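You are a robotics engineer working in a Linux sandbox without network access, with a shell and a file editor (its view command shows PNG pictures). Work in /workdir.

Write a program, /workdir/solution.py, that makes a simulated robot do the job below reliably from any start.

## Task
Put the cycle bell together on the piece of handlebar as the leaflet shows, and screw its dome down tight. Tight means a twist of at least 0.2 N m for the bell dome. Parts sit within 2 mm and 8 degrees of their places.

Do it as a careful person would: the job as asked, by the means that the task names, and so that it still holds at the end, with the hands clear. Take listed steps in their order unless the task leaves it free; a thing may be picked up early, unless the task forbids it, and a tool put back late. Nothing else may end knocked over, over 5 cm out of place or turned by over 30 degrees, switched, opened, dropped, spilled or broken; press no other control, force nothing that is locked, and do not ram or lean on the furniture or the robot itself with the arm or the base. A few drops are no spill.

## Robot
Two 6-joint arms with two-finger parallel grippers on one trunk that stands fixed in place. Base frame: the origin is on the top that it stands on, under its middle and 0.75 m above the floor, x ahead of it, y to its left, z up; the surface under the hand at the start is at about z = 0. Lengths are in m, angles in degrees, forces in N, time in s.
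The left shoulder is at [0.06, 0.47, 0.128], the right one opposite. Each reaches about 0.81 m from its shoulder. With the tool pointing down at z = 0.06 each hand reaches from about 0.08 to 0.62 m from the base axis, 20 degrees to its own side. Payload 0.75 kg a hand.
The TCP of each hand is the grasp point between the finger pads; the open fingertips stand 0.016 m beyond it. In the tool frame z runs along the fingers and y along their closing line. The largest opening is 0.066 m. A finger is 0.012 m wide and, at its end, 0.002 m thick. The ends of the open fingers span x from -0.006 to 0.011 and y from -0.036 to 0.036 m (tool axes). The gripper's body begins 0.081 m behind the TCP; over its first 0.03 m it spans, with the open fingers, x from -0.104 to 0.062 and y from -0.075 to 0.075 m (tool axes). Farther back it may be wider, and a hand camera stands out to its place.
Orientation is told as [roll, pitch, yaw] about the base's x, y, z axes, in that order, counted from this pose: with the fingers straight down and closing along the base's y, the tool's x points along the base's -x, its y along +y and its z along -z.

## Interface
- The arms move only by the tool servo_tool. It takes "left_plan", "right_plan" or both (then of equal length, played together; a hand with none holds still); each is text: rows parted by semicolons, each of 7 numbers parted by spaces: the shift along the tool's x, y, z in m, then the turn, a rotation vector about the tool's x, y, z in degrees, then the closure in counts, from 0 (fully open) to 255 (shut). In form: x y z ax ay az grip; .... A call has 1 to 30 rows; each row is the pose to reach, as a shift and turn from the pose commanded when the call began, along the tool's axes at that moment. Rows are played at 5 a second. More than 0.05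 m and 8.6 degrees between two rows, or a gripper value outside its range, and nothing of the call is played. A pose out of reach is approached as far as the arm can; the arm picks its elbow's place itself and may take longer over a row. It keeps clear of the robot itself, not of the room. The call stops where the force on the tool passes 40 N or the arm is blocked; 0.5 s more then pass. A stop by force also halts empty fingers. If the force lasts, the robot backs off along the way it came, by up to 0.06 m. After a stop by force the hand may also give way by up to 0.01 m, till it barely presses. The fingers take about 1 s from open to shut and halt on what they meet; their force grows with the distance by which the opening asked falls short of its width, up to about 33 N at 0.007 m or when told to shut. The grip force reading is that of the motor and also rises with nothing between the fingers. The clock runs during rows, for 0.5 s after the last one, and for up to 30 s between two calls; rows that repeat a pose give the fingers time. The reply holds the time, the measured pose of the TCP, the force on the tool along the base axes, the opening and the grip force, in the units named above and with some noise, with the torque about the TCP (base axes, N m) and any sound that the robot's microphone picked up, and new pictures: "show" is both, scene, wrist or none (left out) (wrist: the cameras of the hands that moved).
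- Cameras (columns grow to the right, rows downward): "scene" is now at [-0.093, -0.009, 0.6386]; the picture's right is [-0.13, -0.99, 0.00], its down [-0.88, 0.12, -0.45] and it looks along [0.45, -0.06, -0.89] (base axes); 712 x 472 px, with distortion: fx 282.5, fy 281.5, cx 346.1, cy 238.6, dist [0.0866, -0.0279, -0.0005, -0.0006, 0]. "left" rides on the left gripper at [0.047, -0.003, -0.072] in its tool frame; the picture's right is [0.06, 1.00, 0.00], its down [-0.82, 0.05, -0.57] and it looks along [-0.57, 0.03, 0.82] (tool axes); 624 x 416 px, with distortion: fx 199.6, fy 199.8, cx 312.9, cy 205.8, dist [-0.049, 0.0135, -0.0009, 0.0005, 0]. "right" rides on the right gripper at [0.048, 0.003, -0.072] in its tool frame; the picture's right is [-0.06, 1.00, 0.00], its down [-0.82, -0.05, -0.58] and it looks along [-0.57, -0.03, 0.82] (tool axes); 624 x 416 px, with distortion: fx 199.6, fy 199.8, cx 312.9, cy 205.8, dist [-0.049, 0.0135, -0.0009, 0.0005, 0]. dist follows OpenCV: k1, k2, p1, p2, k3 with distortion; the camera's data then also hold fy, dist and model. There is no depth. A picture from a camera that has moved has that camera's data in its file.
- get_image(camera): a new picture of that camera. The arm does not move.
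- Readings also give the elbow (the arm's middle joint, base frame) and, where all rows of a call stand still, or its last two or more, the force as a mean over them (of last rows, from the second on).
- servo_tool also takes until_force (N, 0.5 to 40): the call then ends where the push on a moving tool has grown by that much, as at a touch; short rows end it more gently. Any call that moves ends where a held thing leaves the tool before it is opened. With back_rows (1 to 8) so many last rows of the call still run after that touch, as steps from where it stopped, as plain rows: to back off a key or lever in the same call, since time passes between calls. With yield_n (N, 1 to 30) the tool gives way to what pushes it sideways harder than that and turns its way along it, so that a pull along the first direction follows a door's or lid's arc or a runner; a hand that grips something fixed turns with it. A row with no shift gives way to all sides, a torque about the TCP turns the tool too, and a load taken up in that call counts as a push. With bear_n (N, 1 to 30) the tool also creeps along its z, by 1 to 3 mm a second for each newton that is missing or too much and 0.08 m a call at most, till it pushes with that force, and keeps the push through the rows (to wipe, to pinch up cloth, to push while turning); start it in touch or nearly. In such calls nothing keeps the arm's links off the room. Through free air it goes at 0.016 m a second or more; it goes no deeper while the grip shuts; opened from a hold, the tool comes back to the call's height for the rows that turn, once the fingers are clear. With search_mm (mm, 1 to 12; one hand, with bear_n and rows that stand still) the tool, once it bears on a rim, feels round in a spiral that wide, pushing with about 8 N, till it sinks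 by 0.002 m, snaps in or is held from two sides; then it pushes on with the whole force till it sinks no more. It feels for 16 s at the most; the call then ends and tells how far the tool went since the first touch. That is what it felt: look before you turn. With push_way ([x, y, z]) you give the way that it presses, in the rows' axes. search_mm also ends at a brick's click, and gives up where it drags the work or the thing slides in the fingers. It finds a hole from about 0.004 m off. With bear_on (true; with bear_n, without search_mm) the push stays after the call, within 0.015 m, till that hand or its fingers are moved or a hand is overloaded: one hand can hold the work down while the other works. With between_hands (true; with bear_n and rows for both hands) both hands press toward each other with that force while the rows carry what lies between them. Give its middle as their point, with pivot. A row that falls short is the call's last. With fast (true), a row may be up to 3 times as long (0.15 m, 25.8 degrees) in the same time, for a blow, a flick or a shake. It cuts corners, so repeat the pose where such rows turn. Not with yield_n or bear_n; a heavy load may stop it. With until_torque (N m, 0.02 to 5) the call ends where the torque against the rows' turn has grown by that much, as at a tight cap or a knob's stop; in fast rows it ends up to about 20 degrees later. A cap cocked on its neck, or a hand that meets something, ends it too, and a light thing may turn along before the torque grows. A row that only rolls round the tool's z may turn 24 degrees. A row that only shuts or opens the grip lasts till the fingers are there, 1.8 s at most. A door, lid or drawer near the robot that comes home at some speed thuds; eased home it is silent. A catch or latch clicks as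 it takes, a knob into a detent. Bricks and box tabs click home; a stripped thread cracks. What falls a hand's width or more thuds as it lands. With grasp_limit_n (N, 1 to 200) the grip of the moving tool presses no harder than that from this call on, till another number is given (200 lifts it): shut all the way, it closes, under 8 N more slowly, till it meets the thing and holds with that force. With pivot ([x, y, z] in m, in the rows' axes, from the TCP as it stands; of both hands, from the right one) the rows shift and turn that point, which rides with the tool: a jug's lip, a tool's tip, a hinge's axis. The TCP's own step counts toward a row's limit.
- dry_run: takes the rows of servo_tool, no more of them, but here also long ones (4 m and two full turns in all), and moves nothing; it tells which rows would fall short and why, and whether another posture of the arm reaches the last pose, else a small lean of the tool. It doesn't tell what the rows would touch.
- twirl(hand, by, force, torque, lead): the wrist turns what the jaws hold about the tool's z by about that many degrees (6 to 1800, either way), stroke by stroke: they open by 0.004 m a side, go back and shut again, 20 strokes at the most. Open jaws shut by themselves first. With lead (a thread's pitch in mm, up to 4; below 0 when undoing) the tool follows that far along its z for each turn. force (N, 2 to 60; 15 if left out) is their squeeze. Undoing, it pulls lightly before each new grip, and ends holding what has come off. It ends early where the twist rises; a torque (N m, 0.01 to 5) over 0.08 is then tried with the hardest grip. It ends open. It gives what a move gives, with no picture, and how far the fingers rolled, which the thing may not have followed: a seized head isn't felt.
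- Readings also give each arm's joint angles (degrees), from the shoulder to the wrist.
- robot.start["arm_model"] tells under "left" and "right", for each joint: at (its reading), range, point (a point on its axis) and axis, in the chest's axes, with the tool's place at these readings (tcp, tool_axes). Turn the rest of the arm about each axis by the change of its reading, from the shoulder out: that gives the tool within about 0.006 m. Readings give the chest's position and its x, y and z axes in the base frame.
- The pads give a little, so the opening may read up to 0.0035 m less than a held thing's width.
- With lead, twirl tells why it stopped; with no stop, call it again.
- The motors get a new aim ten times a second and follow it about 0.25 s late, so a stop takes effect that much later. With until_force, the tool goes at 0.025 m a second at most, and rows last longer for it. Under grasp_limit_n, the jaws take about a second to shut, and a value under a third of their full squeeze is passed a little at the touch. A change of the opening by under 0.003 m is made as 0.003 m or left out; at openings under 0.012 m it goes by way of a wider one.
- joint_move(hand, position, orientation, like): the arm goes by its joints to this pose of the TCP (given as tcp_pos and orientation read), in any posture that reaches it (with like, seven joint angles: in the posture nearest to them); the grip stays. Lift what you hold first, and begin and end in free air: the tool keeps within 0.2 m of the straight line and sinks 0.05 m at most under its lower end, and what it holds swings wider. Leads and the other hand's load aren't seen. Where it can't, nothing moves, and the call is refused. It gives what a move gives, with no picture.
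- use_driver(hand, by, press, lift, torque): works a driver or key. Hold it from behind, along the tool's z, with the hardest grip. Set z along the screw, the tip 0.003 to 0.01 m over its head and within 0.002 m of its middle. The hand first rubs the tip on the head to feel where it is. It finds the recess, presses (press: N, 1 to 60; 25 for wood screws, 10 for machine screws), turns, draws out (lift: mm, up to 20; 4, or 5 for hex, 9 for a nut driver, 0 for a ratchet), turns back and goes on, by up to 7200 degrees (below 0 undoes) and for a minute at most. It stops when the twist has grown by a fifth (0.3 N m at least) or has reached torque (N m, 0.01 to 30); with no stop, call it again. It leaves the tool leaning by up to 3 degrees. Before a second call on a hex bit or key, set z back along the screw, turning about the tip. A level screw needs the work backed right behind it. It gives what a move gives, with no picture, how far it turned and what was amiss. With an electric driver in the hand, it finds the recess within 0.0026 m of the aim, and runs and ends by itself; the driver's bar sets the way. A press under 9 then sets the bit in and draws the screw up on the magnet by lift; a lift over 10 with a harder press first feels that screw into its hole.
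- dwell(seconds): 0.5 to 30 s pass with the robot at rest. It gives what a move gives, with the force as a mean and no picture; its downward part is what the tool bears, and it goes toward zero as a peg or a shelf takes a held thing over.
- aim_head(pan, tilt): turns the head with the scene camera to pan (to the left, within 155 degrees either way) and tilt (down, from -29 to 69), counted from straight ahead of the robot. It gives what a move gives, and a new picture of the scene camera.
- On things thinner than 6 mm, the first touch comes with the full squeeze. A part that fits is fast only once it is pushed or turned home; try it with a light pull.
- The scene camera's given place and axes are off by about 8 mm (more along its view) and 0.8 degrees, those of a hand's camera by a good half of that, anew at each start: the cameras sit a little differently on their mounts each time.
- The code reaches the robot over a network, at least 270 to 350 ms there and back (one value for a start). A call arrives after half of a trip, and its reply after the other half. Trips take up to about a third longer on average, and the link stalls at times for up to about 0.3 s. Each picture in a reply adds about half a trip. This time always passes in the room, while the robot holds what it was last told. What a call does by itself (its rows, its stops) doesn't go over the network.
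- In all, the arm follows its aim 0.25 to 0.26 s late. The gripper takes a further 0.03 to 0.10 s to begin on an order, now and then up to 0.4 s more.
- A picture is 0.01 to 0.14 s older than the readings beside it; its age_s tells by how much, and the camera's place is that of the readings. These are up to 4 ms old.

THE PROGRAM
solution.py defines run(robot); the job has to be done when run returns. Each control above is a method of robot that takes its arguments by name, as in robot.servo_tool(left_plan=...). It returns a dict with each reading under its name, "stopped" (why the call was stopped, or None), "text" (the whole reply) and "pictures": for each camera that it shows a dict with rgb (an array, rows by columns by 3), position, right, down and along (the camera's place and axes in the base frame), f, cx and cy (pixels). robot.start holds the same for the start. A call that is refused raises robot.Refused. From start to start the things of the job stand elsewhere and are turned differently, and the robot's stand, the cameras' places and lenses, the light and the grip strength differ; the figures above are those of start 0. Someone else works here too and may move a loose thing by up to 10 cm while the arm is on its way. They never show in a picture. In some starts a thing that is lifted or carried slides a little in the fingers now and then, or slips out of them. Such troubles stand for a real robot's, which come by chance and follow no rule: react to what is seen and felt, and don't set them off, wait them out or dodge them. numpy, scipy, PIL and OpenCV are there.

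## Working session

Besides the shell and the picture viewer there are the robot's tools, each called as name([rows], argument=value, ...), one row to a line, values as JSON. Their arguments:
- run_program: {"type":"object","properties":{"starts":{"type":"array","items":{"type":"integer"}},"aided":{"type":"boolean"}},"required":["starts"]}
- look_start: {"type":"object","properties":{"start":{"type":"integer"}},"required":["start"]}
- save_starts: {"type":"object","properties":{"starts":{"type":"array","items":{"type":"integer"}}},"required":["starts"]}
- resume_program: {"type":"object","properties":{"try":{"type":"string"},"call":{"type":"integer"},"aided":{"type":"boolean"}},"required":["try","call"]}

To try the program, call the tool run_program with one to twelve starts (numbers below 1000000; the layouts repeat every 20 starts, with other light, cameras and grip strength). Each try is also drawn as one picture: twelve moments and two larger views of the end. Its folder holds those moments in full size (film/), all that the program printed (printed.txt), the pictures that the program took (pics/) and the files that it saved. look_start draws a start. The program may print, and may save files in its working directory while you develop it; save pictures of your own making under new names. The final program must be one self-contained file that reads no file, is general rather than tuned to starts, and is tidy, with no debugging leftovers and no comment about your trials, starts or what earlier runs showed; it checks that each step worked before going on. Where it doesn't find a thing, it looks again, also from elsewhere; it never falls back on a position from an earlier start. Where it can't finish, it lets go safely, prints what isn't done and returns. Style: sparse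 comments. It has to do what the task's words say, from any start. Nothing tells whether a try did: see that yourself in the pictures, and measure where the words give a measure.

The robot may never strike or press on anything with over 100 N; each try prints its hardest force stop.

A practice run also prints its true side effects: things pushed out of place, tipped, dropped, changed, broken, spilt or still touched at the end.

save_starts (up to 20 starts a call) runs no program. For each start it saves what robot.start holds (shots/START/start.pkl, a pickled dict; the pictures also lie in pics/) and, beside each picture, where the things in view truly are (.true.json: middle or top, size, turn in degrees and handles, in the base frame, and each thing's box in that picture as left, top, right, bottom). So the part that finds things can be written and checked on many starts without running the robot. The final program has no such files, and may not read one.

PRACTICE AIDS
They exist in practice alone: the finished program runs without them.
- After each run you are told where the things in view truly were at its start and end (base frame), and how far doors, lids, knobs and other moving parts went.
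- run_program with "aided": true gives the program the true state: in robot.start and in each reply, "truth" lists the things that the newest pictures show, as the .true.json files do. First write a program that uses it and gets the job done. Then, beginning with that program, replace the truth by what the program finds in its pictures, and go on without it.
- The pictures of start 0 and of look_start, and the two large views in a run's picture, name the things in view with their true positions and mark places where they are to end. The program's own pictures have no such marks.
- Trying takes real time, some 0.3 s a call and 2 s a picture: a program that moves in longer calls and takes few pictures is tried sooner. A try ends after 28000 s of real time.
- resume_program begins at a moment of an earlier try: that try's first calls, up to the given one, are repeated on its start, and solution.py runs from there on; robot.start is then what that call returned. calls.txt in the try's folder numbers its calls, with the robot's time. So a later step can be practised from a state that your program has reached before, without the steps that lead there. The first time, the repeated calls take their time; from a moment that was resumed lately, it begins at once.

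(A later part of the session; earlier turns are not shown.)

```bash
            starts.append(options(arm, part, place, self.obstacles(arm, part), holds))
            found = options(arm, part, self.stand_for(arm) @ part.goal, self.obstacles(arm, part, 4),
                            [hold for hold in holds if hold.mounts], [SPARE_TO_LET_GO], HOVER - part.goal[2, 3])
            ends.append({hold: end._replace(cost=end.cost + hold.blindness) for hold, end in found.items()})
        direct = cheapest([way._replace(cost=way.cost + (arm.stand is None))
                           for arm, way in zip(self.arms, map(best_way, self.arms, starts, ends))])
        best, things = direct, self.obstacles(None, part, 12)

        def through(pose, ways):
            return cheapest([best_way(arm, found, options(arm, part, pose, things, shortlist(found, part, pose)))
                             for arm, found in zip(self.arms, ways)])

        floor = RELAY_COST + sum(min([o.cost for found in ways for o in found.values()], default=NO_WAY) for ways in (starts, ends))
        for rest in sorted(part.rests, key=turns_to_stand):
            ahead = 15 * turns_to_stand(rest) + 30 * (turns_to_stand(rest) >= turns_to_stand(place) > 0)
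            for k, spot in enumerate(self.free_spots(part)[:24:2]):
                for pose in part.headings(rest, 30):
                    if best.cost < floor + ahead + 1 + k:
                        break
                    there = through(spot @ pose, starts)
                    if there.cost + ahead < best.cost:
                        cost = there.cost + RELAY_COST + (ahead or through(spot @ pose, ends).cost)
                        best = cheapest([best, there._replace(cost=cost)])
        if best.cost >= NO_WAY:
            self.fallen.add(part)
            raise Trouble("no hand can take the %s where it lies" % part.name)
        note(" plan", best.arm.hand, "final" if best is direct else "RELAY to tilt %d" % tilt_of(best.end.pose), best.cost, tuple(best.hold.grip), "lean", best.hold.lean, "open", best.start.opening, "costs", best.start.cost, best.end.cost, best.end.pose[:2, 3])
        return best, best is direct

    def choose(self, part):
        """Plans, and plans again after the chosen hand has had a close look."""
        if part in self.fallen:
            self.examine(part)
            return self.plan(part)
        inspected = None
        for _ in range(5):
            way, final = self.plan(part)
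            if way.arm is inspected:
                break
            arm, before = way.arm, self.places[part]
            self.take_turn(arm)
            expected = self.places[part]
            tool = at(*(expected - before)[:2, 3]) @ way.start.tool
            arm.open(min(WIDE, way.start.opening + 10))
            self.travel(arm, arm.within_reach(backed(tool, 85 / abs(tool[2, 2]))))
            if not self.note_places(arm.picture(), arm, part):
                del self.places[part]
                self.fallen.add(part)
                raise Trouble("the %s is not where it was seen" % part.name)
            inspected = arm if gap(self.places[part], expected) < 30 else None
        return way, final

    # ------------------------------------------------------------ picking and laying down

    def close_in(self, arm, tool):
        for k in range(8):
            done = arm.move(tool, .6 if k else 1.5)
            miss = (arm.tool - tool)[:3, 3]
            note("  at", miss, arm.reply[arm.hand + "_wrist_force"])
            if np.hypot(*miss[:2]) < 1.2 + .15 * k and -2.5 < miss[2] < 1 + .15 * k + 2 * arm.bears:
                return
            if not done or k and np.linalg.norm(miss) > 6:
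                break
        raise Trouble("the %s hand does not get to its place" % arm.hand)

    def pick(self, part, way):
        self.take_turn(way.arm)
        arm, pose, hold = way.arm, way.start.pose, inv(way.start.pose) @ way.start.tool
        planned = apply(inv(hold), way.hold.grip[:3]) - TIP
        arm.open(way.start.opening)
        self.travel(arm, arm.within_reach(backed(pose @ hold, 32)), but=part)
        pose = self.refit(arm, part, pose, 12)
        arm.move(backed(pose @ hold, 10), 5, look=True)
        pose = self.refit(arm, part, pose, 6)
        for _ in range(3):
            self.close_in(arm, pose @ hold)
            arm.relax()
            load = Load(arm, part, way.hold, pose)
            self.fallen.add(part)
            arm.shut(look=True)
            load.look(first=True)
            miss = load.contact - planned
            note("  width", arm.width, arm.reply[arm.hand + "_finger_force"], "miss", miss)
            if load.quality > .25 and abs(miss[0]) < 3 and miss[2] < 2.5:
                break
            arm.open(way.start.opening, look=True)
            pose = self.refit(arm, part, load.pose, 6)
        else:
            raise Trouble("the %s gives no good grip" % part.name)
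        self.load = load
        del self.places[part]
        arm.move(raised(arm.tool, 20) if pose[2, 3] > 35 else backed(arm.tool, 20), 4, look=True)
        load.look()
        return load

    def let_go(self, load, upward):
        arm, self.load = load.arm, None
        arm.relax()
        arm.open(min(WIDE, arm.width + 1 + SPARE_TO_LET_GO))
        near, far = [raised(arm.tool, by) if upward else backed(arm.tool, by) for by in (12, 30)]
        arm.follow(arm.line(arm.tool, near, 1.5) + arm.line(near, arm.within_reach(far), 8))

    def put_down(self, load, pose):
        arm, part = load.arm, load.part

        def lowest():
            return apply(arm.tool, load.points())[:, 2].min()

        self.travel(arm, load.tool_for(raised(pose, 14)), load)
        load.look()
        arm.move(load.tool_for(raised(pose, 8)), 2)
        for _ in range(4):
            if lowest() > .8 and not arm.bears:
                arm.move(raised(arm.tool, -lowest() - .5), 1.2, touch=True)
        note("  down", lowest(), part.lowest(load.pose), tilt_of(load.pose), arm.reply[arm.hand + "_wrist_force"])
        if not load.is_held:
            raise Trouble("the %s slipped out" % part.name)
        self.places[part] = at(*(load.pose - pose)[:2, 3]) @ pose
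        if tilt_of(pose) < 1 and part.lowest(load.pose) < 2.5:
            self.fallen.discard(part)
        self.let_go(load, False)

    def set_aside(self, load):
        """Lays a part down on a free spot, as it is held."""
        arm, part = load.arm, load.part
        if gap(load.pose, arm.stand) < 45:
            arm.move(arm.within_reach(raised(arm.tool, max(0, HOVER - part.lowest(load.pose)))), 3, touch=True)
        things, hold = self.obstacles(arm, part, 12), Hold(load.hold.grip, 0)
        hold.pose = inv(load.held)
        for rest in part.rests:
            for spot in sorted(self.free_spots(part), key=lambda spot: gap(spot, load.pose))[:12]:
                found = [options(arm, part, spot @ pose, things, [hold]).get(hold) for pose in part.headings(rest, 30)]
                best = min(filter(None, found), key=lambda o: o.cost, default=None)
                if best is not None and best.cost < 8:
                    self.travel(arm, load.tool_for(raised(best.pose, 14)), load, look=False)
                    return self.lay(load, best.pose)
        raise Trouble("there is no room for the %s" % part.name)

    # ------------------------------------------------------------ mounting

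    def offset(self, load, goal):
        """Looks; gives the goal in the base frame and the held part's shift and turn from it."""
        load.look()
        stand = self.sight(load.arm, load)
        seen = inv(stand) @ load.pose
        note("  offset", (seen - goal)[:3, 3], untwist(inv(goal) @ seen)[3:], "over entry", (seen - goal)[2, 3] - load.part.entry, load.arm.reply[load.arm.hand + "_wrist_force"])
        return stand @ goal, (seen - goal)[:3, 3], np.linalg.norm(untwist(inv(goal) @ seen)[3:])

    def line_up(self, load, goal):
        """Brings a part to just over its pin; gives the goal in the base frame."""
        arm, part = load.arm, load.part
        for k in range(9):
            target, shift, askew = self.offset(load, goal)
            tool, aside, over = load.tool_for(target), np.hypot(*shift[:2]), shift[2] - part.entry
            crowded = crowding(apply(tool, gripper_points(round(arm.width))), self.obstacles(arm, part, 1))
            if load.quality < .2 or strain(arm, tool) + crowded >= NO_WAY or tilt_of(tool @ DOWN) > 50:
                raise Trouble("the %s sits badly in the fingers" % part.name)
            if aside < .4 + .06 * k and .5 < over < 7 and askew < 2.5:
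                break
            height = over if over > 10 and (aside > 4 or askew > 5) else np.clip(over - 1, 2.5, 7)
            arm.move(load.tool_for(raised(target, part.entry + height)), .5 if abs(over - height) < 3 else 2, look=True)
        return target

    def insert(self, load, goal):
        """Lowers a part onto its pin; if it comes to rest on the pin's top, tries again a little along the line of sight."""
        arm, entry = load.arm, load.part.entry
        self.travel(arm, arm.within_reach(load.tool_for(raised(arm.stand @ goal, HOVER - goal[2, 3]))), load)
        sight = unit((inv(arm.stand) @ arm.tool)[:2, 0])
        for nudge in (0, 0, 1, -1):
            target, height = self.line_up(load, at(*sight * nudge) @ goal), entry
            for _ in range(5):
                inside = height < entry - 2.5
                arm.move(load.tool_for(raised(target, -1 if inside else max(entry - 6, -1))), 1.5 if inside else .6, look=True, touch=True)
                target, (_, _, height), _ = self.offset(load, goal)
                if height < 1.2 or arm.bears and (height > entry - 2.5 or inside and height < 4.5):
                    break
            if height < max(entry - 7, min(4.5, entry - 2.5)):
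                return
            note("  NOT IN")
            arm.move(raised(arm.tool, entry + 5 - height), 1.5, look=True, touch=True)
        raise Trouble("the %s does not go onto its pin" % load.part.name)

    def mount(self, part):
        near, self.lost_at = self.lost_at, None
        self.seek(part, near)
        for _ in range(6):
            way, final = self.choose(part)
            way.hold.failures += 1
            load = self.pick(part, way)
            if final:
                goal = min([part.goal @ twin for twin in part.twins], key=lambda g: abs(wrap(yaw_of(g) - yaw_of(way.end.pose))))
                self.insert(load, goal)
                self.let_go(load, True)
                self.seated[part] = goal
                self.fallen.discard(part)
                return
            self.put_down(load, way.end.pose)
            way.hold.failures -= 1
        raise Trouble("the %s could not be brought into a good grip" % part.name)

    # ------------------------------------------------------------ checking and straightening

    def review(self, arm, part, yaw):
        """Looks at the bell with the hand turned to yaw; gives the poses on the stand of the part and the lever, where seen."""
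        point = apply(arm.stand, (-8, 0, 60))
        spins = wrap(yaw - arm.heading(point) + np.array([0, 25, -25]))
        arm.open(WIDE)
        picture = self.look_at(arm, point, (50, 65, 85), spins, False)
        stand, seen = self.sight(arm), {}
        for other in {part, LEVER} if picture else ():
            goal, axes = stand @ self.seated[other], level_axes(other.shape, stand @ self.seated[other])
            axes[:2, 3] = goal[:2, 3]
            sigma = (.7, .7, 2, 2, 2, 12) if other is part else (.3, .3, .5, .5, .5, 12)
            yaws = range(-30, 31, 10) if other is LEVER else range(-75, 91, 15) if other is STRIKER else [0]
            starts = [raised(goal, z) @ at(yaw=turned) for z in ((0, 4) if other is part else (0,)) for turned in yaws]
            others = self.fixtures(stand, other)[1:]
            fit = max([picture.fit(other.shape, start, sigma, (4, 3, 2, 2), others, axes=axes) for start in starts], key=evidence)
            note("  RESULT", other.name, (fit.pose - goal)[:3, 3], untwist(inv(goal) @ fit.pose)[3:], fit.quality, fit.seen)
            if fit.quality > .3 and fit.seen > 15:
                seen[other] = inv(stand) @ fit.pose
        return seen

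    def straighten(self, part, seen):
        """Turns a part on its pin, from where it is seen to its place."""
        goal, ways = self.seated[part], []
        askew = wrap(yaw_of(seen) - yaw_of(goal), part.period)
        for arm in self.arms:
            things, pose = self.obstacles(arm, part, 5), self.stand_for(arm) @ goal @ at(yaw=askew)
            holds = [hold for hold in holds_on(part) if abs(hold.lean) <= 36 and hold.grip.handle == (part is LEVER)]
            for hold, start in options(arm, part, pose, things, holds).items():
                end = option(arm, hold, start.pose @ at(yaw=-askew), things, SPARES[1:], 20)
                ways.append(Way(start.cost + end.cost + (arm.stand is None), arm, hold, start, end))
        cost, arm, hold, start, _ = cheapest(ways)
        note(" STRAIGHTEN", part.name, askew, cost, hold and (hold.grip, hold.lean))
        if cost >= NO_WAY:
            raise Trouble("the %s cannot be reached to be turned" % part.name)
        place = inv(self.stand_for(arm)) @ start.pose
        self.take_turn(arm)
        arm.open(start.opening)
        self.travel(arm, arm.within_reach(backed(arm.stand @ place @ hold.pose, 25)))
        place = self.sight(arm) @ place
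        self.close_in(arm, place @ hold.pose)
        arm.relax()
        arm.shut(8)
        arm.follow([arm.solve(place @ at(yaw=-yaw) @ hold.pose) for yaw in np.linspace(0, askew, int(abs(askew) / 3) + 3)], touch=True)
        self.let_go(Load(arm, part, hold, place), False)

    def verify(self, part):
        """Sees that a part is down on its pin and that all stands straight."""
        yaws = [0, 70, -70, 0, 180, 0]
        for yaw in yaws:
            arm = min(self.arms, key=lambda a: gap(a.tool, self.stand) + 1000 * (a.stand is None))
            seen = self.review(arm, part, yaw)
            down = part in seen and seen[part][2, 3] < part.goal[2, 3] + 2.5 and tilt_of(seen[part]) < 6
            if not down and yaw == -70 and self.turned == 0:
                del self.seated[part]
                self.fallen.add(part)
                self.lost_at = self.stand[:3, 3]
                raise Trouble("the %s is not seated" % part.name)
            askew = [p for p in (LEVER, STRIKER) if p in seen and abs(wrap(yaw_of(seen[p]) - yaw_of(p.goal), p.period)) > 4]
            if down and askew:
                self.straighten(askew[0], seen[askew[0]])
            elif down and LEVER in seen:
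                return
        raise Trouble("the parts are not seen to sit straight")

    # ------------------------------------------------------------ screwing

    def over_dome(self, arm, stand, height):
        """The tool's pose at the start of a stroke, with its fingertips at a height on the dome as it was put on."""
        pose = stand @ raised(DOME.goal, height + TIP[2]) @ DOWN
        return pose @ at(yaw=-STROKE - arm.solve(pose)[5])

    def tighten(self, arm):
        """Turns on in small steps with the hardest grip; gives the greatest twist felt."""
        arm.shut()
        twists = [0.]
        while len(twists) < 16 and max(twists) < ENOUGH and arm.aim[5] < JOINT_HIGH[5]:
            arm.roll(arm.aim[5] + 1.2, .6)
            twists.append(arm.torque)
        note("   tighten", np.array(twists))
        return max(twists)

    def screw(self):
        arm = max(self.arms, key=lambda a: slack(a.solve(self.over_dome(a, self.stand, 25))))
        self.take_turn(arm)
        arm.open(WIDE)
        self.travel(arm, arm.within_reach(self.over_dome(arm, arm.stand, 34)))
        drag = .1
        for _ in range(8):
            depth = 6 - min(self.turned, THREAD) / 450
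            arm.move(self.over_dome(arm, self.sight(arm), depth + 14), 4, look=True)
            self.close_in(arm, self.over_dome(arm, self.sight(arm), depth))
            arm.relax()
            arm.shut(18)
            if abs(arm.width - 58) > 3:
                raise Trouble("the dome is not in the fingers")
            arm.relax(press=4 if self.turned < 400 else 1)
            start = arm.joints[5]
            free = arm.roll(STROKE, 10, until_torque=.2)
            self.turned += arm.joints[5] - start
            note("  stroke", self.turned, arm.width, arm.reply[arm.hand + "_finger_force"], "tip", apply(inv(arm.stand) @ arm.tool, [0, 0, 15.7]), arm.torque)
            if free and self.turned < THREAD + 100:
                drag = np.clip(arm.torque, .05, .15)
            elif self.turned > THREAD / 2:
                self.twist = self.tighten(arm) - drag
            else:
                # Stiff this early, the dome sits askew on its thread: it is turned back to start again.
                start = arm.joints[5]
                arm.roll(-STROKE, 10, until_torque=.4)
                self.turned = max(0, self.turned + arm.joints[5] - start)
            arm.relax()
            arm.open(WIDE)
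            arm.move(arm.within_reach(raised(arm.tool, 20)), 4)
            if self.twist > TIGHT + .1:
                return
            arm.roll(-STROKE, 20)
        raise Trouble("the dome does not come tight")

    # ------------------------------------------------------------ the whole

    def recover(self):
        """Frees the hands after a step that did not work."""
        load = self.load
        if load is not None:
            load.arm.relax()
            if load.is_held:
                self.set_aside(load)
            else:
                self.load, self.lost_at = None, load.pose[:3, 3]
        for arm in self.arms:
            if arm.tool[2, 3] < 130 and (load is None or arm.grip == 255):
                arm.relax()
                if arm.grip == 255 and load is None:
                    arm.open(min(WIDE, arm.width + 8))
                arm.move(arm.within_reach(backed(arm.tool, 30)), 4, touch=True)

    def persist(self, step, *what, tries=8):
        """Repeats a step until it works; tells whether it did."""
        for k in range(tries):
            try:
                if k:
                    self.recover()
                note("=====", step.__name__, *[p.name for p in what])
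                step(*what)
                return True
            except (Trouble, self.robot.Refused) as trouble:
                note("TROUBLE", trouble)
                print("Trouble: %s." % trouble)
        return False

    def assemble(self, part):
        if part not in self.seated:
            self.mount(part)
        self.verify(part)

    def retire(self):
        if self.load is not None:
            self.let_go(self.load, True)
        for arm in self.arms:
            self.park(arm)

    def work(self):
        undone = ["put on the " + part.name for part in PARTS] + ["screw the dome tight", "see that all sits straight"]
        steps = [(self.assemble, part) for part in PARTS] + [(self.screw,), (self.verify, DOME)]
        if self.persist(self.find_stand, tries=2):
            while steps and self.persist(*steps.pop(0)):
                undone.pop(0)
        if undone:
            self.persist(self.recover, tries=2)
        self.persist(self.retire, tries=3)
        print("Not done: %s." % "; ".join(undone) if undone else "The bell is together; its dome took a twist of %.2f N m." % self.twist)


def run(robot):
    Job(robot).work()
E
rm src/f_job.py; python3 - <<'E'
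p='/workdir/src/h_job.py'; s=open(p).read()
s=s.replace('''    def put_down(self, load, pose):
        arm, part = load.arm, load.part

        def lowest():
            return apply(arm.tool, load.points())[:, 2].min()

        self.travel(arm, load.tool_for(raised(pose, 14)), load)
        load.look()
        arm.move''','''    def put_down(self, load, pose, look=True):
        arm, part = load.arm, load.part

        def lowest():
            return apply(arm.tool, load.points())[:, 2].min()

        self.travel(arm, load.tool_for(raised(pose, 14)), load, look)
        if look:
            load.look()
        arm.move''')
s=s.replace("        if tilt_of(pose) < 1 and part.lowest(load.pose) < 2.5:","        if look and tilt_of(pose) < 1 and part.lowest(load.pose) < 2.5:")
s=s.replace('''                    self.travel(arm, load.tool_for(raised(best.pose, 14)), load, look=False)
                    return self.lay(load, best.pose)''','''                    return self.put_down(load, best.pose, look=False)''')
open(p,'w').write(s)
E
cat > /tmp/p.py <<'E'
exec(open('/workdir/dev/dv.py').read())
import time,types
from multiprocessing import Pool
P=dict(lever=LEVER,gear=GEAR,bridge=BRIDGE,striker=STRIKER,dome=DOME,rest=REST)
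SY=[-20,30,30,-20,30,30,-70,30,30,-20,-20,30,-20,30,-70,30,-120,-20,30,30]
def note(*a): pass
def job(k):
    t=true_poses(k)
    J=Job(types.SimpleNamespace(start=pickle.load(open(f'shots/{k}/start.pkl','rb'))))
    J.stand=at(t['rest'][0,3]+40,SY[k]); J.leaflet=t['leaflet']@at(0,-96,0,90); J.places={q:t[n] for n,q in P.items()}
    return J
def chain(J,q):
    s=''
    for it in range(4):
        try: w,fin=J.plan(q)
        except Trouble: s+='NONE'; break
        s+='%s%.1f g%d%s l%d'%(w.arm.hand[0].upper(),w.cost,w.hold.grip.yaw,'h'*w.hold.grip.handle,w.hold.lean); w.arm.stand=J.stand
        if fin: break
        J.places[q]=w.end.pose; s+=' >t%d '%tilt_of(w.end.pose)
    return s
def one(k):
    t0=time.time(); J=job(k); s='%2d'%k
    for q in PARTS:
        s+=' | '+chain(J,q); del J.places[q]; J.seated[q]=q.goal
    return s+' %.0fs'%(time.time()-t0)
if __name__=='__main__':
    print([len(holds_on(p)) for p in PARTS])
    with Pool(2) as Q: print('\n'.join(Q.map(one,range(20))))
E
export OMP_NUM_THREADS=1 OPENBLAS_NUM_THREADS=1; time python3 /tmp/p.py
```

```text
[214, 30, 120, 77, 30]
 0 | L2.9 g0 l-12 | L3.5 g0 l-12 | R9.0 g90 l0 | R0.7 g90 l0 | L1.0 g0 l-12 3s
 1 | R4.2 g180 l12 | L1.6 g0 l0 | L8.8 g90 l0 | L4.2 g90 l-12 | L0.0 g0 l0 3s
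 2 | R1.3 g180 l0 | L3.3 g0 l0 | R7.7 g90 l0 | L0.7 g90 l0 | R0.4 g0 l0 4s
 3 | L1.7 g180 l0 | L0.6 g0 l0 | L8.4 g0 l12 | R1.7 g90 l0 | R0.0 g0 l0 4s
 4 | L1.3 g180 l0 | R4.6 g0 l-12 | R11.8 g90 l0 >t0 L7.7 g90 l0 | L1.1 g90 l0 | L0.0 g0 l0 4s
 5 | L1.4 g180 l0 | L0.6 g0 l0 | R9.4 g0 l12 | R1.6 g90 l0 | L0.0 g0 l0 4s
 6 | R1.5 g180 l0 | R0.9 g0 l0 | R7.9 g90 l0 | R0.8 g90 l0 | R0.0 g0 l0 3s
 7 | L1.5 g180 l0 | L0.6 g0 l0 | R12.0 g90 l0 >t0 L7.7 g90 l0 | R2.6 g90 l12 | L0.0 g0 l0 4s
 8 | L1.4 g180 l0 | R4.6 g0 l-12 | L11.2 g0 l12 | L1.7 g90 l-12 | L0.0 g0 l0 3s
 9 | L4.0 g340 l-12 | R1.9 g0 l0 | R7.6 g90 l0 | R0.7 g90 l0 | R0.0 g0 l0 3s
10 | R1.5 g180 l0 | L1.7 g0 l0 | R8.2 g0 l12 | R1.9 g90 l0 | R0.0 g0 l0 4s
11 | L1.4 g180 l0 | R1.9 g0 l0 | R7.8 g90 l0 | R1.8 g90 l12 | L0.0 g0 l0 4s
12 | R1.4 g180 l0 | R0.9 g0 l0 | R7.6 g90 l0 | R0.7 g90 l0 | L1.0 g0 l0 4s
13 | L1.5 g180 l0 | R2.0 g0 l0 | L7.9 g90 l0 | L0.7 g90 l0 | L0.1 g0 l0 4s
14 | R1.8 g180 l0 | R1.0 g0 l0 | R12.1 g0 l24 | R2.6 g90 l12 | R0.2 g0 l0 4s
15 | L1.4 g180 l0 | L0.8 g0 l0 | R8.6 g90 l0 | L0.7 g90 l0 | L0.0 g0 l0 4s
16 | R3.4 g180 l12 | L4.8 g0 l0 >t0 R0.8 g0 l0 | R7.5 g90 l0 | R0.7 g90 l0 | R0.0 g0 l0 5s
17 | R1.5 g180 l0 | L4.6 g0 l-12 | R7.6 g90 l0 | L1.9 g90 l12 | R0.0 g0 l0 4s
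18 | R2.1 g0 l0 | R0.9 g0 l0 | R7.6 g90 l0 | R0.7 g90 l0 | R0.0 g0 l0 4s
19 | L1.7 g180 l0 | L0.9 g0 l0 | L8.2 g90 l0 | R8.0 g0 l12 >t0 L0.8 g90 l0 | L0.0 g0 l0 5s
real	0m42.959s
user	1m18.596s
sys	0m0.080s
```

```bash
cd /workdir && ls -la . src dev runs 2>/dev/null | head -80 && wc -l src/*.py && cat dev/build.sh && cat dev/hook.py
```

```text
.:
total 100
drwxr-xr-x  9 agent agent  4096 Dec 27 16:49 .
drwxr-xr-x 22 root  root   4096 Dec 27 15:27 ..
drwxr-xr-x  2 agent agent  4096 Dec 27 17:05 __pycache__
drwxr-xr-x  2 agent agent  4096 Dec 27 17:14 dev
drwxr-xr-x  2 agent agent  4096 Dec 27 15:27 pics
drwxr-xr-x 59 agent agent  4096 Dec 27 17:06 runs
drwxr-xr-x 22 agent agent  4096 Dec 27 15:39 shots
-rw-r--r--  1 agent agent 63865 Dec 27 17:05 solution.py
drwxr-xr-x  2 agent agent  4096 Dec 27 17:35 src
drwxr-xr-x  3 agent agent  4096 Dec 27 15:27 start0

dev:
total 124
drwxr-xr-x 2 agent agent  4096 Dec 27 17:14 .
drwxr-xr-x 9 agent agent  4096 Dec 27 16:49 ..
-rw-r--r-- 1 agent agent  1667 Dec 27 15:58 ba.py
-rwxr-xr-x 1 agent agent   174 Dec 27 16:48 build.sh
-rw-r--r-- 1 agent agent 10537 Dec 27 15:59 core.py
-rw-r--r-- 1 agent agent  2611 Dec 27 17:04 dv.py
-rw-r--r-- 1 agent agent  1457 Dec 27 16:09 exp1.py
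-rw-r--r-- 1 agent agent  1223 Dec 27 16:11 exp2.py
-rw-r--r-- 1 agent agent  4828 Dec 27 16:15 exp3.py
-rw-r--r-- 1 agent agent  1358 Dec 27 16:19 exp4.py
-rw-r--r-- 1 agent agent   265 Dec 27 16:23 exp5.py
-rw-r--r-- 1 agent agent  6538 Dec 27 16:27 exp6.py
-rw-r--r-- 1 agent agent  2443 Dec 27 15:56 fingers.pkl
-rw-r--r-- 1 agent agent  3858 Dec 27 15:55 fingers.py
-rw-r--r-- 1 agent agent 11058 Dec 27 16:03 gba.pkl
-rw-r--r-- 1 agent agent  4091 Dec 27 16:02 gba.py
-rw-r--r-- 1 agent agent  1854 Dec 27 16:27 hook.py
-rw-r--r-- 1 agent agent   848 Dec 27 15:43 kin.py
-rw-r--r-- 1 agent agent  2954 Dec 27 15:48 lib0.py
-rw-r--r-- 1 agent agent  2350 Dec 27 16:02 parts.py
-rw-r--r-- 1 agent agent  1144 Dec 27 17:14 replay.py
-rw-r--r-- 1 agent agent  6053 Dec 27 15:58 stand.pkl
-rw-r--r-- 1 agent agent  2423 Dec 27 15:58 stand.py
-rw-r--r-- 1 agent agent  1359 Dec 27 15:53 util.py

runs:
total 236
drwxr-xr-x 59 agent agent 4096 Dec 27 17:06 .
drwxr-xr-x  9 agent agent 4096 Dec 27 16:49 ..
drwxr-xr-x  3 agent agent 4096 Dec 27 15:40 002_start1
drwxr-xr-x  4 agent agent 4096 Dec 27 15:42 003_start0
drwxr-xr-x  4 agent agent 4096 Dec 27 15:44 004_start19
drwxr-xr-x  4 agent agent 4096 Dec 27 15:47 005_start0
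drwxr-xr-x  4 agent agent 4096 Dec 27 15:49 006_start17
drwxr-xr-x  4 agent agent 4096 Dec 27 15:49 006_start18
drwxr-xr-x  4 agent agent 4096 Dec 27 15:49 006_start8
drwxr-xr-x  4 agent agent 4096 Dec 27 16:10 007_start0
drwxr-xr-x  4 agent agent 4096 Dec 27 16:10 007_start18
drwxr-xr-x  4 agent agent 4096 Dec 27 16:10 007_start8
drwxr-xr-x  4 agent agent 4096 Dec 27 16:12 008_start18
drwxr-xr-x  4 agent agent 4096 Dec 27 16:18 009_start18
drwxr-xr-x  4 agent agent 4096 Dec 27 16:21 010_start18
drwxr-xr-x  4 agent agent 4096 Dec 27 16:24 011_start20
drwxr-xr-x  4 agent agent 4096 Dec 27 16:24 011_start21
drwxr-xr-x  4 agent agent 4096 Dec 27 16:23 011_start22
drwxr-xr-x  4 agent agent 4096 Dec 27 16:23 011_start23
drwxr-xr-x  4 agent agent 4096 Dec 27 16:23 011_start24
drwxr-xr-x  4 agent agent 4096 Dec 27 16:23 011_start25
drwxr-xr-x  4 agent agent 4096 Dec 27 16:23 011_start26
drwxr-xr-x  4 agent agent 4096 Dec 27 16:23 011_start27
drwxr-xr-x  4 agent agent 4096 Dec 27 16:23 011_start28
drwxr-xr-x  4 agent agent 4096 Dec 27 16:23 011_start29
drwxr-xr-x  4 agent agent 4096 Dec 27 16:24 012_start30
drwxr-xr-x  4 agent agent 4096 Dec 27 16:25 012_start31
drwxr-xr-x  4 agent agent 4096 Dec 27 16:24 012_start32
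drwxr-xr-x  4 agent agent 4096 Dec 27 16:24 012_start33
drwxr-xr-x  4 agent agent 4096 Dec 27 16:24 012_start34
drwxr-xr-x  4 agent agent 4096 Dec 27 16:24 012_start35
drwxr-xr-x  4 agent agent 4096 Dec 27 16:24 012_start36
drwxr-xr-x  4 agent agent 4096 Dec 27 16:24 012_start37
drwxr-xr-x  4 agent agent 4096 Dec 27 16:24 012_start38
drwxr-xr-x  4 agent agent 4096 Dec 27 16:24 012_start39
drwxr-xr-x  4 agent agent 4096 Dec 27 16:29 013_start18
drwxr-xr-x  4 agent agent 4096 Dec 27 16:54 014_start100
drwxr-xr-x  4 agent agent 4096 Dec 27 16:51 014_start101
  108 src/a_base.py
  293 src/b_shapes.py
  134 src/c_vision.py
  166 src/c_wfind.py
  195 src/d_arm.py
  135 src/e_plan.py
   49 src/f_load.py
  199 src/g_table.py
  404 src/h_job.py
 1683 total
#!/bin/bash
cd /workdir; cat src/*.py > solution.py; [ -n "$1" ] && echo "RESUME=('$1',$2)" >> solution.py; cat dev/hook.py >> solution.py; python3 -m py_compile solution.py


# DEV
import pickle as _pk, time as _time, traceback as _tb
np.set_printoptions(precision=2,suppress=True,linewidth=220)
_LOG=[];_NOTES=[]
def note(*a):
    _NOTES.append('[%d] '%len(_LOG)+' '.join(('%.2f'%x if isinstance(x,float) else str(x)) for x in a))
def _decode(r):
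    return {**r,'pictures':{c:{**p,'rgb':cv2.imdecode(p['rgb'],1) if p['rgb'].ndim<3 else p['rgb']} for c,p in r.get('pictures',{}).items()}}
class _Rec:
    def __init__(s,r):
        s._r=r; s.start=r.start; s.Refused=r.Refused; s._old=[]
        if globals().get('RESUME'):
            s.start,l=_pk.load(open('/workdir/runs/%s/log.pkl'%RESUME[0],'rb')); s._old=l[:RESUME[1]]
    def __getattr__(s,n):
        def f(**k):
            if len(_LOG)<len(s._old):
                o=s._old[len(_LOG)]; _LOG.append(o)
                if (n,k)!=o[:2]: note('REPLAY DIFFERS',n,o[0])
                return _decode(o[2])
            try: r=getattr(s._r,n)(**k)
            except s.Refused as e:
                note('REFUSED',n,e); raise
            _LOG.append((n,k,{**r,'pictures':{c:{**p,'rgb':cv2.imencode('.png',np.asarray(p['rgb'],np.uint8))[1]} for c,p in r.get('pictures',{}).items()}}))
            if r.get('stopped'): note('STOPPED',r['stopped'])
            for key in r:
                if 'sound' in key or 'reach' in key or 'heard' in key: note('REPLY',key,r[key])
            return r
        return f
_run=run
def run(robot):
    t=_time.process_time(); rec=_Rec(robot)
    try: _run(rec)
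    except Exception: _NOTES.append(_tb.format_exc()); print('CRASH',_tb.format_exc()[-600:])
    finally:
        print('calls',len(_LOG),'pics',sum(len(x[2]['pictures']) for x in _LOG),'t',max([x[2].get('t',0) for x in _LOG]+[0]),'cpu %.0f'%(_time.process_time()-t))
        open('notes.txt','w').write('\n'.join(_NOTES)+'\n'); _pk.dump((rec.start,_LOG),open('log.pkl','wb'))
```

```bash
cd /workdir && cat src/a_base.py src/b_shapes.py
```

```text
"""Assembles the cycle bell. Lengths are in mm and angles in degrees; poses are 4 x 4 matrices."""
from collections import namedtuple
from functools import lru_cache

import cv2
import numpy as np
from scipy.optimize import least_squares
from scipy.spatial.transform import Rotation


# ---------------------------------------------------------------- poses and kinematics

def frame(rotation=None, place=(0, 0, 0)):
    pose = np.eye(4)
    if rotation is not None:
        pose[:3, :3] = rotation
    pose[:3, 3] = place
    return pose


def inv(pose):
    return frame(pose[:3, :3].T, -pose[:3, :3].T @ pose[:3, 3])


def turn(x=0., y=0., z=0.):
    return cv2.Rodrigues(np.radians(np.array([x, y, z], float)))[0]


def twist(v):
    return frame(turn(*v[3:]), v[:3])


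def untwist(pose):
    return np.r_[pose[:3, 3], Rotation.from_matrix(pose[:3, :3]).as_rotvec(degrees=True)]


def at(x=0., y=0., z=0., yaw=0.):
    return frame(turn(z=yaw), (x, y, z))


def raised(pose, by):
    return at(z=by) @ pose


def backed(pose, by):
    return pose @ at(z=-by)


def apply(pose, points):
    return np.asarray(points, float) @ pose[:3, :3].T + pose[:3, 3]


def unit(v):
    return v / np.maximum(np.linalg.norm(v, axis=-1, keepdims=True), 1e-12)


def wrap(angle, period=360):
    return (angle + period / 2) % period - period / 2


def yaw_of(pose):
    return np.degrees(np.arctan2(pose[1, 0] - pose[0, 1], pose[0, 0] + pose[1, 1]))


def tilt_of(pose):
    return np.degrees(np.arccos(np.clip(pose[2, 2], -1, 1)))


def gap(a, b):
    return np.linalg.norm(a[:2, 3] - b[:2, 3])


DOWN = frame(np.diag([-1., 1., -1.]))
SIDE = {"left": 1, "right": -1}
UPPER_ARM = np.array([59.5, 0, 300])
FOREARM, HAND = 300., 200.
# The upper arms are kept from leaning far back, where the room is not seen.
JOINT_LOW = np.array([-170, -20, 27, -150, 14, -168])
JOINT_HIGH = np.array([170, 68, 165, 150, 121, 168])


def shoulder(hand):
    return np.array([60, 470 * SIDE[hand], 128.])


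def forward(hand, q):
    upper = turn(z=q[0]) @ turn(y=q[1])
    fore = upper @ turn(y=q[2])
    tool = fore @ turn(z=q[3]) @ turn(y=q[4]) @ turn(z=q[5])
    return frame(tool, shoulder(hand) + upper @ UPPER_ARM + FOREARM * fore[:, 2] + HAND * tool[:, 2])


def inverse(hand, pose):
    """Joint angles for a tool pose; out of reach, those of the stretched arm."""
    wrist = pose[:3, 3] - HAND * pose[:3, 2] - shoulder(hand)
    upper, kink = np.linalg.norm(UPPER_ARM), np.arctan2(UPPER_ARM[0], UPPER_ARM[2])
    bend = np.arccos(np.clip((wrist @ wrist - upper ** 2 - FOREARM ** 2) / (2 * upper * FOREARM), -1, 1))
    lift = np.arctan2(np.hypot(*wrist[:2]), wrist[2]) - np.arctan2(FOREARM * np.sin(bend), upper + FOREARM * np.cos(bend))
    q = np.degrees([np.arctan2(wrist[1], wrist[0]), lift - kink, bend + kink])
    m = (turn(z=q[0]) @ turn(y=q[1] + q[2])).T @ pose[:3, :3]
    return np.r_[q, np.degrees([np.arctan2(m[1, 2], m[0, 2]), np.arccos(np.clip(m[2, 2], -1, 1)), np.arctan2(m[2, 1], -m[2, 0])])]


def slack(q):
    """How far the joints are from their nearest limit."""
    return min((q - JOINT_LOW).min(), (JOINT_HIGH - q).min())


# ---------------------------------------------------------------- shapes

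# Colour cues: weights on red, green and blue that rise from outside an edge to inside it.
DARK = np.array([-1, -1, -1.]) / 3
BLUE = np.array([-1, 0, 1.])
RED = np.array([.8, -.96, 0])
PALE = np.array([0, .2, .8])
BRASS = np.array([.48, .4, -.88])
ALONG_Y = np.array([[1., 0, 0], [0, 0, -1], [0, 1, 0]])
OUTLINE, FACE, ALWAYS = 0, 1, 2


def circle(r, x=0., y=0., n=24, start=0, end=360):
    a = np.radians(np.linspace(start, end, n, endpoint=end - start < 360))
    return np.c_[x + r * np.cos(a), y + r * np.sin(a)]


def box(x0, x1, y0, y1):
    return np.array([[x0, y0], [x1, y0], [x1, y1], [x0, y1]], float)


def stadium(half, r):
    return np.r_[circle(r, half, 0, 9, -90, 90), circle(r, -half, 0, 9, 90, 270)]


class Shape:
    """Convex prisms that fill space, and samples of the edges by which a camera knows them."""

    def __init__(self, step=1.):
        self.step, self.solids, self.rows = step, [], []

    def line(self, a, b, out1, out2, cue, weight=1., signed=True, kind=OUTLINE, owner=-1):
        length = np.linalg.norm(b - a)
        n = max(1, round(length / self.step))
        for t in (np.arange(n) + .5) / n:
            self.rows.append(np.r_[a + t * (b - a), (b - a) / length, out1, out2, cue,
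                                   weight * min(1, length / n / self.step), signed, kind, owner])

    def prism(self, polygon, z0, z1, cue=None, axes=np.eye(3), ends=(0, 1), **style):
        sides = np.roll(polygon, -1, 0) - polygon
        out = np.c_[unit(np.c_[sides[:, 1], -sides[:, 0]]), np.zeros(len(sides))] @ axes.T
        low, high = [np.c_[polygon, np.full(len(sides), z)] @ axes.T for z in (z0, z1)]
        up = axes[:, 2]
        self.solids.append((np.r_[out, [up, -up]], np.r_[(out * low).sum(1), z1, -z0], np.r_[low, high]))
        if cue is None:
            return
        style["owner"] = len(self.solids) - 1
        for i in range(len(sides)):
            self.line(low[i], high[i], out[i], out[i - 1], cue, **style)
            for end in ends:
                rim = (low, high)[end]
                self.line(rim[i - 1], rim[i], out[i - 1], (-up, up)[end], cue, **style)

    def hole(self, r, x, z0, z1, weight):
        for z, facing in ((z0, -1), (z1, 1)):
            self.ring(circle(r, x, 0, 12), z, DARK, facing=facing, weight=weight)

    def ring(self, polygon, z, cue, closed=True, facing=1, **style):
        points = np.c_[polygon, np.full(len(polygon), z)]
        for i in range(0 if closed else 1, len(points)):
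            a, b = points[i - 1], points[i]
            self.line(a, b, unit(np.cross(b - a, [0, 0, 1])), [0, 0, facing], cue, kind=FACE, **style)

    def done(self):
        rows = np.array(self.rows)
        self.points, self.along, self.out1, self.out2, self.cue = [rows[:, i:i + 3] for i in range(0, 15, 3)]
        self.weight, self.signed, self.kind, self.owner = rows[:, 15:].T
        self.middle = np.average(self.points, 0, self.weight)
        self.skin = np.concatenate([self.points] + [corners for _, _, corners in self.solids])
        return self

    def moved(self, pose):
        self.points = apply(pose, self.points)
        self.along, self.out1, self.out2 = [v @ pose[:3, :3].T for v in (self.along, self.out1, self.out2)]
        return self

    def distance(self, points):
        """How near the points come to the shape; 40 stands for anything farther."""
        least = 40.
        points = points[((points > self.skin.min(0) - least) & (points < self.skin.max(0) + least)).all(1)]
        for out, level, corners in self.solids if len(points) else ():
            near = points[((points > corners.min(0) - least) & (points < corners.max(0) + least)).all(1)]
            least = (near @ out.T - level).max(1).min(initial=least)
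        return least

    def hides(self, eye, points, owner=None, shrink=.3):
        hidden = np.zeros(len(points), bool)
        for i, (out, level, _) in enumerate(self.solids):
            rate = (points - eye) @ out.T
            rate[abs(rate) < 1e-9] = 1e-9
            t = (level - shrink - out @ eye) / rate
            crossed = np.where(rate < 0, t, 0).max(1) < np.minimum(np.where(rate > 0, t, 1).min(1), 1)
            hidden |= crossed if owner is None else crossed & (owner != i)
        return hidden

    def visible(self, eye):
        """Indices of the edge samples seen from eye, with their directions along and outward across the view."""
        view = eye - self.points
        faces1, faces2 = (view * self.out1).sum(1) > 0, (view * self.out2).sum(1) > 0
        i = np.flatnonzero(np.where(self.kind == OUTLINE, faces1 != faces2, faces2 | (self.kind == ALWAYS)))
        i = i[~self.hides(eye, self.points[i], self.owner[i])]
        out = self.out1[i] + self.out2[i] * (self.kind[i, None] == OUTLINE)
        across = unit(np.cross(self.along[i], view[i]))
        return i, self.along[i], across * np.sign((across * out).sum(1))[:, None]


class Dome(Shape):
    """A smooth convex body of revolution, known by its silhouette alone."""

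    def __init__(self, radius=29.3, skirt=10., height=29., power=2.35):
        super().__init__()
        a = np.linspace(0, np.pi / 2, 30)
        profile = [(radius, 0.)] + list(zip(radius * np.cos(a) ** (2 / power), skirt + (height - skirt) * np.sin(a) ** (2 / power)))
        self.middle = np.array([0, 0, 14.])
        self.points = np.concatenate([np.c_[circle(r, n=120), np.full(120, z)] for r, z in profile])
        self.weight, self.signed = np.ones(len(self.points)), np.zeros(len(self.points))
        self.cue = np.tile(-2 * DARK, (len(self.points), 1))
        for r, z0, z1 in ((radius, 0, 19), (24, 19, 25), (15, 25, height)):
            self.prism(circle(r), z0, z1)
        self.skin = self.points[::7]

    def visible(self, eye):
        axis = unit(self.middle - eye)
        u = unit(np.cross(axis, [.6, .8, 0]))
        across = circle(1, n=120) @ [u, np.cross(axis, u)]
        view = self.points - eye
        return (across @ (view / (view @ axis)[:, None]).T).argmax(1), np.cross(axis, across), across


FRONT_PIN, SIDE_PIN = (-19., -2.), (0., -15.)
FLOOR, RIM, PIN_TOP, POST_TOP = 46., 50.2, 63., 78.


def stand_shape():
    s = Shape(2.)
    s.prism(box(-28, 28, -72, 72), 0, 3.8, BLUE)
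    for y in (43.4, -56.8):
        s.prism(box(-14.6, 14.6, 3.8, 42.2), y, y + 13.4, BLUE, ALONG_Y, weight=.3)
    s.prism(circle(11, 0, 29.2), -68, 68, PALE, ALONG_Y, weight=.2, signed=False)
    s.prism(circle(27.5, n=48), 41.3, FLOOR, PALE, ends=(0,), weight=.3, signed=False)
    s.ring(circle(27.55, n=44, start=-160, end=160), RIM, PALE, closed=False, signed=False)
    s.ring(circle(26, n=44, start=-160, end=160), RIM, DARK, closed=False, weight=.4)
    for x in (-20, 20):
        for y in (-64, 64):
            s.ring(circle(4.6, x, y, 12), 5, -BLUE)
    s.prism(circle(3, n=8), FLOOR, POST_TOP)
    for pin in (FRONT_PIN, SIDE_PIN):
        s.prism(circle(1.5, *pin, 6), FLOOR, PIN_TOP)
    return s.done()


def lever_shape():
    s = Shape()
    s.prism(circle(4.36), 0, 9.3, RED)
    s.prism(box(-22.4, -2.6, -3.45, 3.45), .2, 2.4, RED)
    pad = [[-25.5, -8.1], [-23.4, -8.1], [-22.4, -7.1], [-22.4, 7.1], [-23.4, 8.1], [-25.5, 8.1], [-26.5, 7.1], [-26.5, -7.1]]
    s.prism(np.array(pad), .5, 14, RED, weight=.6)
    sector = np.r_[[[3, -.8]], circle(18.1, n=4, start=-14, end=14), [[3, .8]]]
    s.prism(sector @ turn(z=-28.5)[:2, :2].T, 0, 2.4, RED)
    s.hole(1.95, 0, 0, 9.3, 2)
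    return s.done()


def gear_shape():
    s = Shape()
    s.prism(circle(9.4, n=36), 3.6, 9.8, PALE)
    s.prism(circle(4.5, n=12), 0, 3.6, PALE, ends=(0,), signed=False)
    s.hole(1.86, 0, 0, 9.8, 3)
    return s.done()


def bridge_shape():
    s = Shape()
    s.prism(stadium(11.45, 4), 0, 6.3, BLUE)
    for x in (-11.5, 11.5):
        s.hole(1.85, x, 0, 6.3, 2)
    return s.done()


def striker_shape():
    s = Shape()
    s.prism(circle(5.75), 0, 15.2, DARK, weight=.3)
    s.prism(stadium(15, 5.6), 15.2, 18, .3 * DARK - .7 * BRASS)
    s.hole(3.25, 0, 0, 18, 2)
    for x in (-15, 15):
        s.prism(circle(5.15, x), 18, 21.7, BRASS)
        s.ring(circle(1.67, x, 0, 8), 22.2, -BRASS)
    return s.done()


# Corners of a finger in the tool frame, with y counted from the inner face of its tip.
FINGER = np.array([[17.04, 21.64, -29.53], [8.42, 2.65, 13.85], [8.41, .04, 15.78], [-1.76, -.08, 15.58],
                   [-16.89, 4.16, -25.75], [-25, 6.42, -47.99], [-19.63, 7.96, -58.4], [-19.41, 7.86, -62.86]])
TIP = np.array([3.3, 0, 15.7])


def finger_corners(width, side):
    return (FINGER + [0, width / 2, 0]) * [1, side, 1]


def finger_shape(width):
    s = Shape()
    for side in (-1, 1):
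        corners = finger_corners(width, side)
        for i, out in ((0, (1, .5, .3)), (2, (0, -1, 1)), (3, (-1, -1, 0)), (4, (-1, -1, 0)), (6, (-1, -1, 0))):
            s.line(corners[i], corners[i + 1], np.array(out) * [1, side, 1], np.zeros(3), DARK, kind=ALWAYS)
    return s.done()


def slab(z, x0, x1, y0, y1, step, filled=False):
    xs, ys = [np.linspace(a, b, int((b - a) / step) + 2) for a, b in ((x0, x1), (y0, y1))]
    return [(x, y, z) for x in xs for y in ys if filled or x in (x0, x1) or y in (y0, y1)]


@lru_cache(None)
def gripper_points(width):
    """Points on the gripper's surface, the closer together the nearer the fingertips."""
    sections = np.array([[-81, -27, 27, 5, 42], [-48, -26, 22, 5, 30], [-29.5, -19, 18, 3, 22.5], [15.7, -1.8, 8.4, 0, 2.2]])
    finger = []
    for z in [*np.linspace(15.7, -44, 20), -50, -57, -65, -73]:
        finger += slab(z, *[np.interp(z, sections[:, 0], c) for c in sections.T[1:]], 3.5 if z > -45 else 8)
    finger = np.array(finger) + [0, width / 2, 0]
    body = slab(-80, -105, 63, -76, 76, 10, True) + slab(-66, 36, 64, -18, 18, 8, True)
    body += slab(-95, -105, 63, -76, 76, 15) + slab(-111, -105, 63, -76, 76, 20) + slab(-150, -104, 62, -50, 50, 30)
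    return np.r_[finger, finger * [1, -1, 1], body]


def rest_shape():
    s = Shape(2.)
    s.prism(box(-25, 25, -20, 20), 0, 4, BLUE + PALE / 2)
    s.prism(circle(3, n=8), 4, 19)
    return s.done()


def block(polygon, z0, z1, axes=np.eye(3)):
    s = Shape(50.)
    s.prism(polygon, z0, z1, DARK, axes)
    return s.done()


STAND = stand_shape()
MAST_FOOT = block(circle(54, n=12), 0, 20)
MAST = block(np.array([[-28, 0], [28, 0], [-105, 500], [-200, 500]]), -24, 24, ALONG_Y)
SHOULDER = block(circle(125, n=12), 0, 100)
# The leaflet leans back from its front edge, which runs along y through the origin.
LEAFLET = block(np.array([[0, 0], [200, 0], [155, 268]]), -215, 215, ALONG_Y)

# A place to hold a part. x, y, z: its middle; yaw: the tool's turn on it; width: its size between the fingers;
# bite: how far the fingertips reach past it; cost: how poor a choice it is; handle: used only to turn the part.
Grip = namedtuple("Grip", "x y z yaw width bite cost handle", defaults=(0, False))


class Part:
    """colour, radius: the blob that it makes in a picture; period: the turn after which it looks the same (0: round);
    goal: its pose on the stand; top: the height of its pin; downs: its directions that point down when it lies tipped."""

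    def __init__(self, name, shape, colour, radius, period, goal=np.eye(4), top=0., grips=(), downs=()):
        self.name, self.shape, self.colour, self.radius, self.period = name, shape, colour, radius, period
        self.goal, self.entry, self.grips = goal, top - goal[2, 3], grips
        self.twins = [at(yaw=yaw) for yaw in range(0, 360, period or 15)]
        self.rests = [np.eye(4)]
        for down in unit(np.array(downs, float).reshape(-1, 3)):
            pose = frame(turn(*unit(np.cross(down, [0, 0, -1])) * np.degrees(np.arccos(-down[2]))))
            self.rests.append(raised(pose, -self.lowest(pose)))

    def lowest(self, pose):
        return apply(pose, self.shape.skin)[:, 2].min()

    def centre(self, pose):
        return apply(pose, self.shape.middle)

    def headings(self, rest, step):
        """The rest turned in all ways that look different, with the part's middle over the origin."""
        span = (self.period or 1) if tilt_of(rest) < 1 else 360
        return [at(yaw=yaw) @ at(*-self.centre(rest)[:2]) @ rest for yaw in range(0, span, step)]


LEVER = Part("thumb lever", lever_shape(), "red", 18, 360, at(*FRONT_PIN, FLOOR, -5.8), PIN_TOP,
             [Grip(0, 0, 7, yaw, 8.7, 3, abs(wrap(yaw, 180)) / 40) for yaw in range(0, 360, 20)]
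             + [Grip(-24.45, 0, 8, yaw, 4.1 if yaw % 180 else 16.2, 3, .5, True) for yaw in range(0, 360, 90)],
             [(-.112, -.994, 0), (.16, .987, 0), (-1, 0, 0), (.173, 0, .985)])
GEAR = Part("gear wheel", gear_shape(), "pale", 9, 0, at(*SIDE_PIN, FLOOR), PIN_TOP, [Grip(0, 0, 6.7, 0, 18, 3.7)],
            [(.59, 0, -.81), (1, 0, 0), (.001, 0, 1)])
BRIDGE = Part("gear bridge", bridge_shape(), "blue", 8, 180, at(-9.5, -8.5, 56.2, -34.4), PIN_TOP,
              [Grip(0, 0, 3.15, 90, 31, 2.6)] + [Grip(x, 0, 3.15, 0, 8, 2.6, .5 + abs(x) / 8) for x in (0, -8, 8)], [(0, 1, 0)])
STRIKER = Part("striker", striker_shape(), "brass", 20, 180, at(0, 0, 49, 90), POST_TOP,
               [Grip(0, 0, 16.6, 0, 11.5, 3.6), Grip(0, 0, 17.6, 90, 41, 4, .25), Grip(0, 0, 6, 90, 11.5, 3, 1, True)],
               [(0, 1, 0), (.001, 0, 1)])
DOME = Part("dome", Dome(), "pale", 29, 0, at(0, 0, 55.3), 61.3, [Grip(0, 0, 7.5, 0, 58.6, 3.5)])
REST = Part("striker rest", rest_shape(), "pale", 24, 180)
PARTS = LEVER, GEAR, BRIDGE, STRIKER, DOME
```

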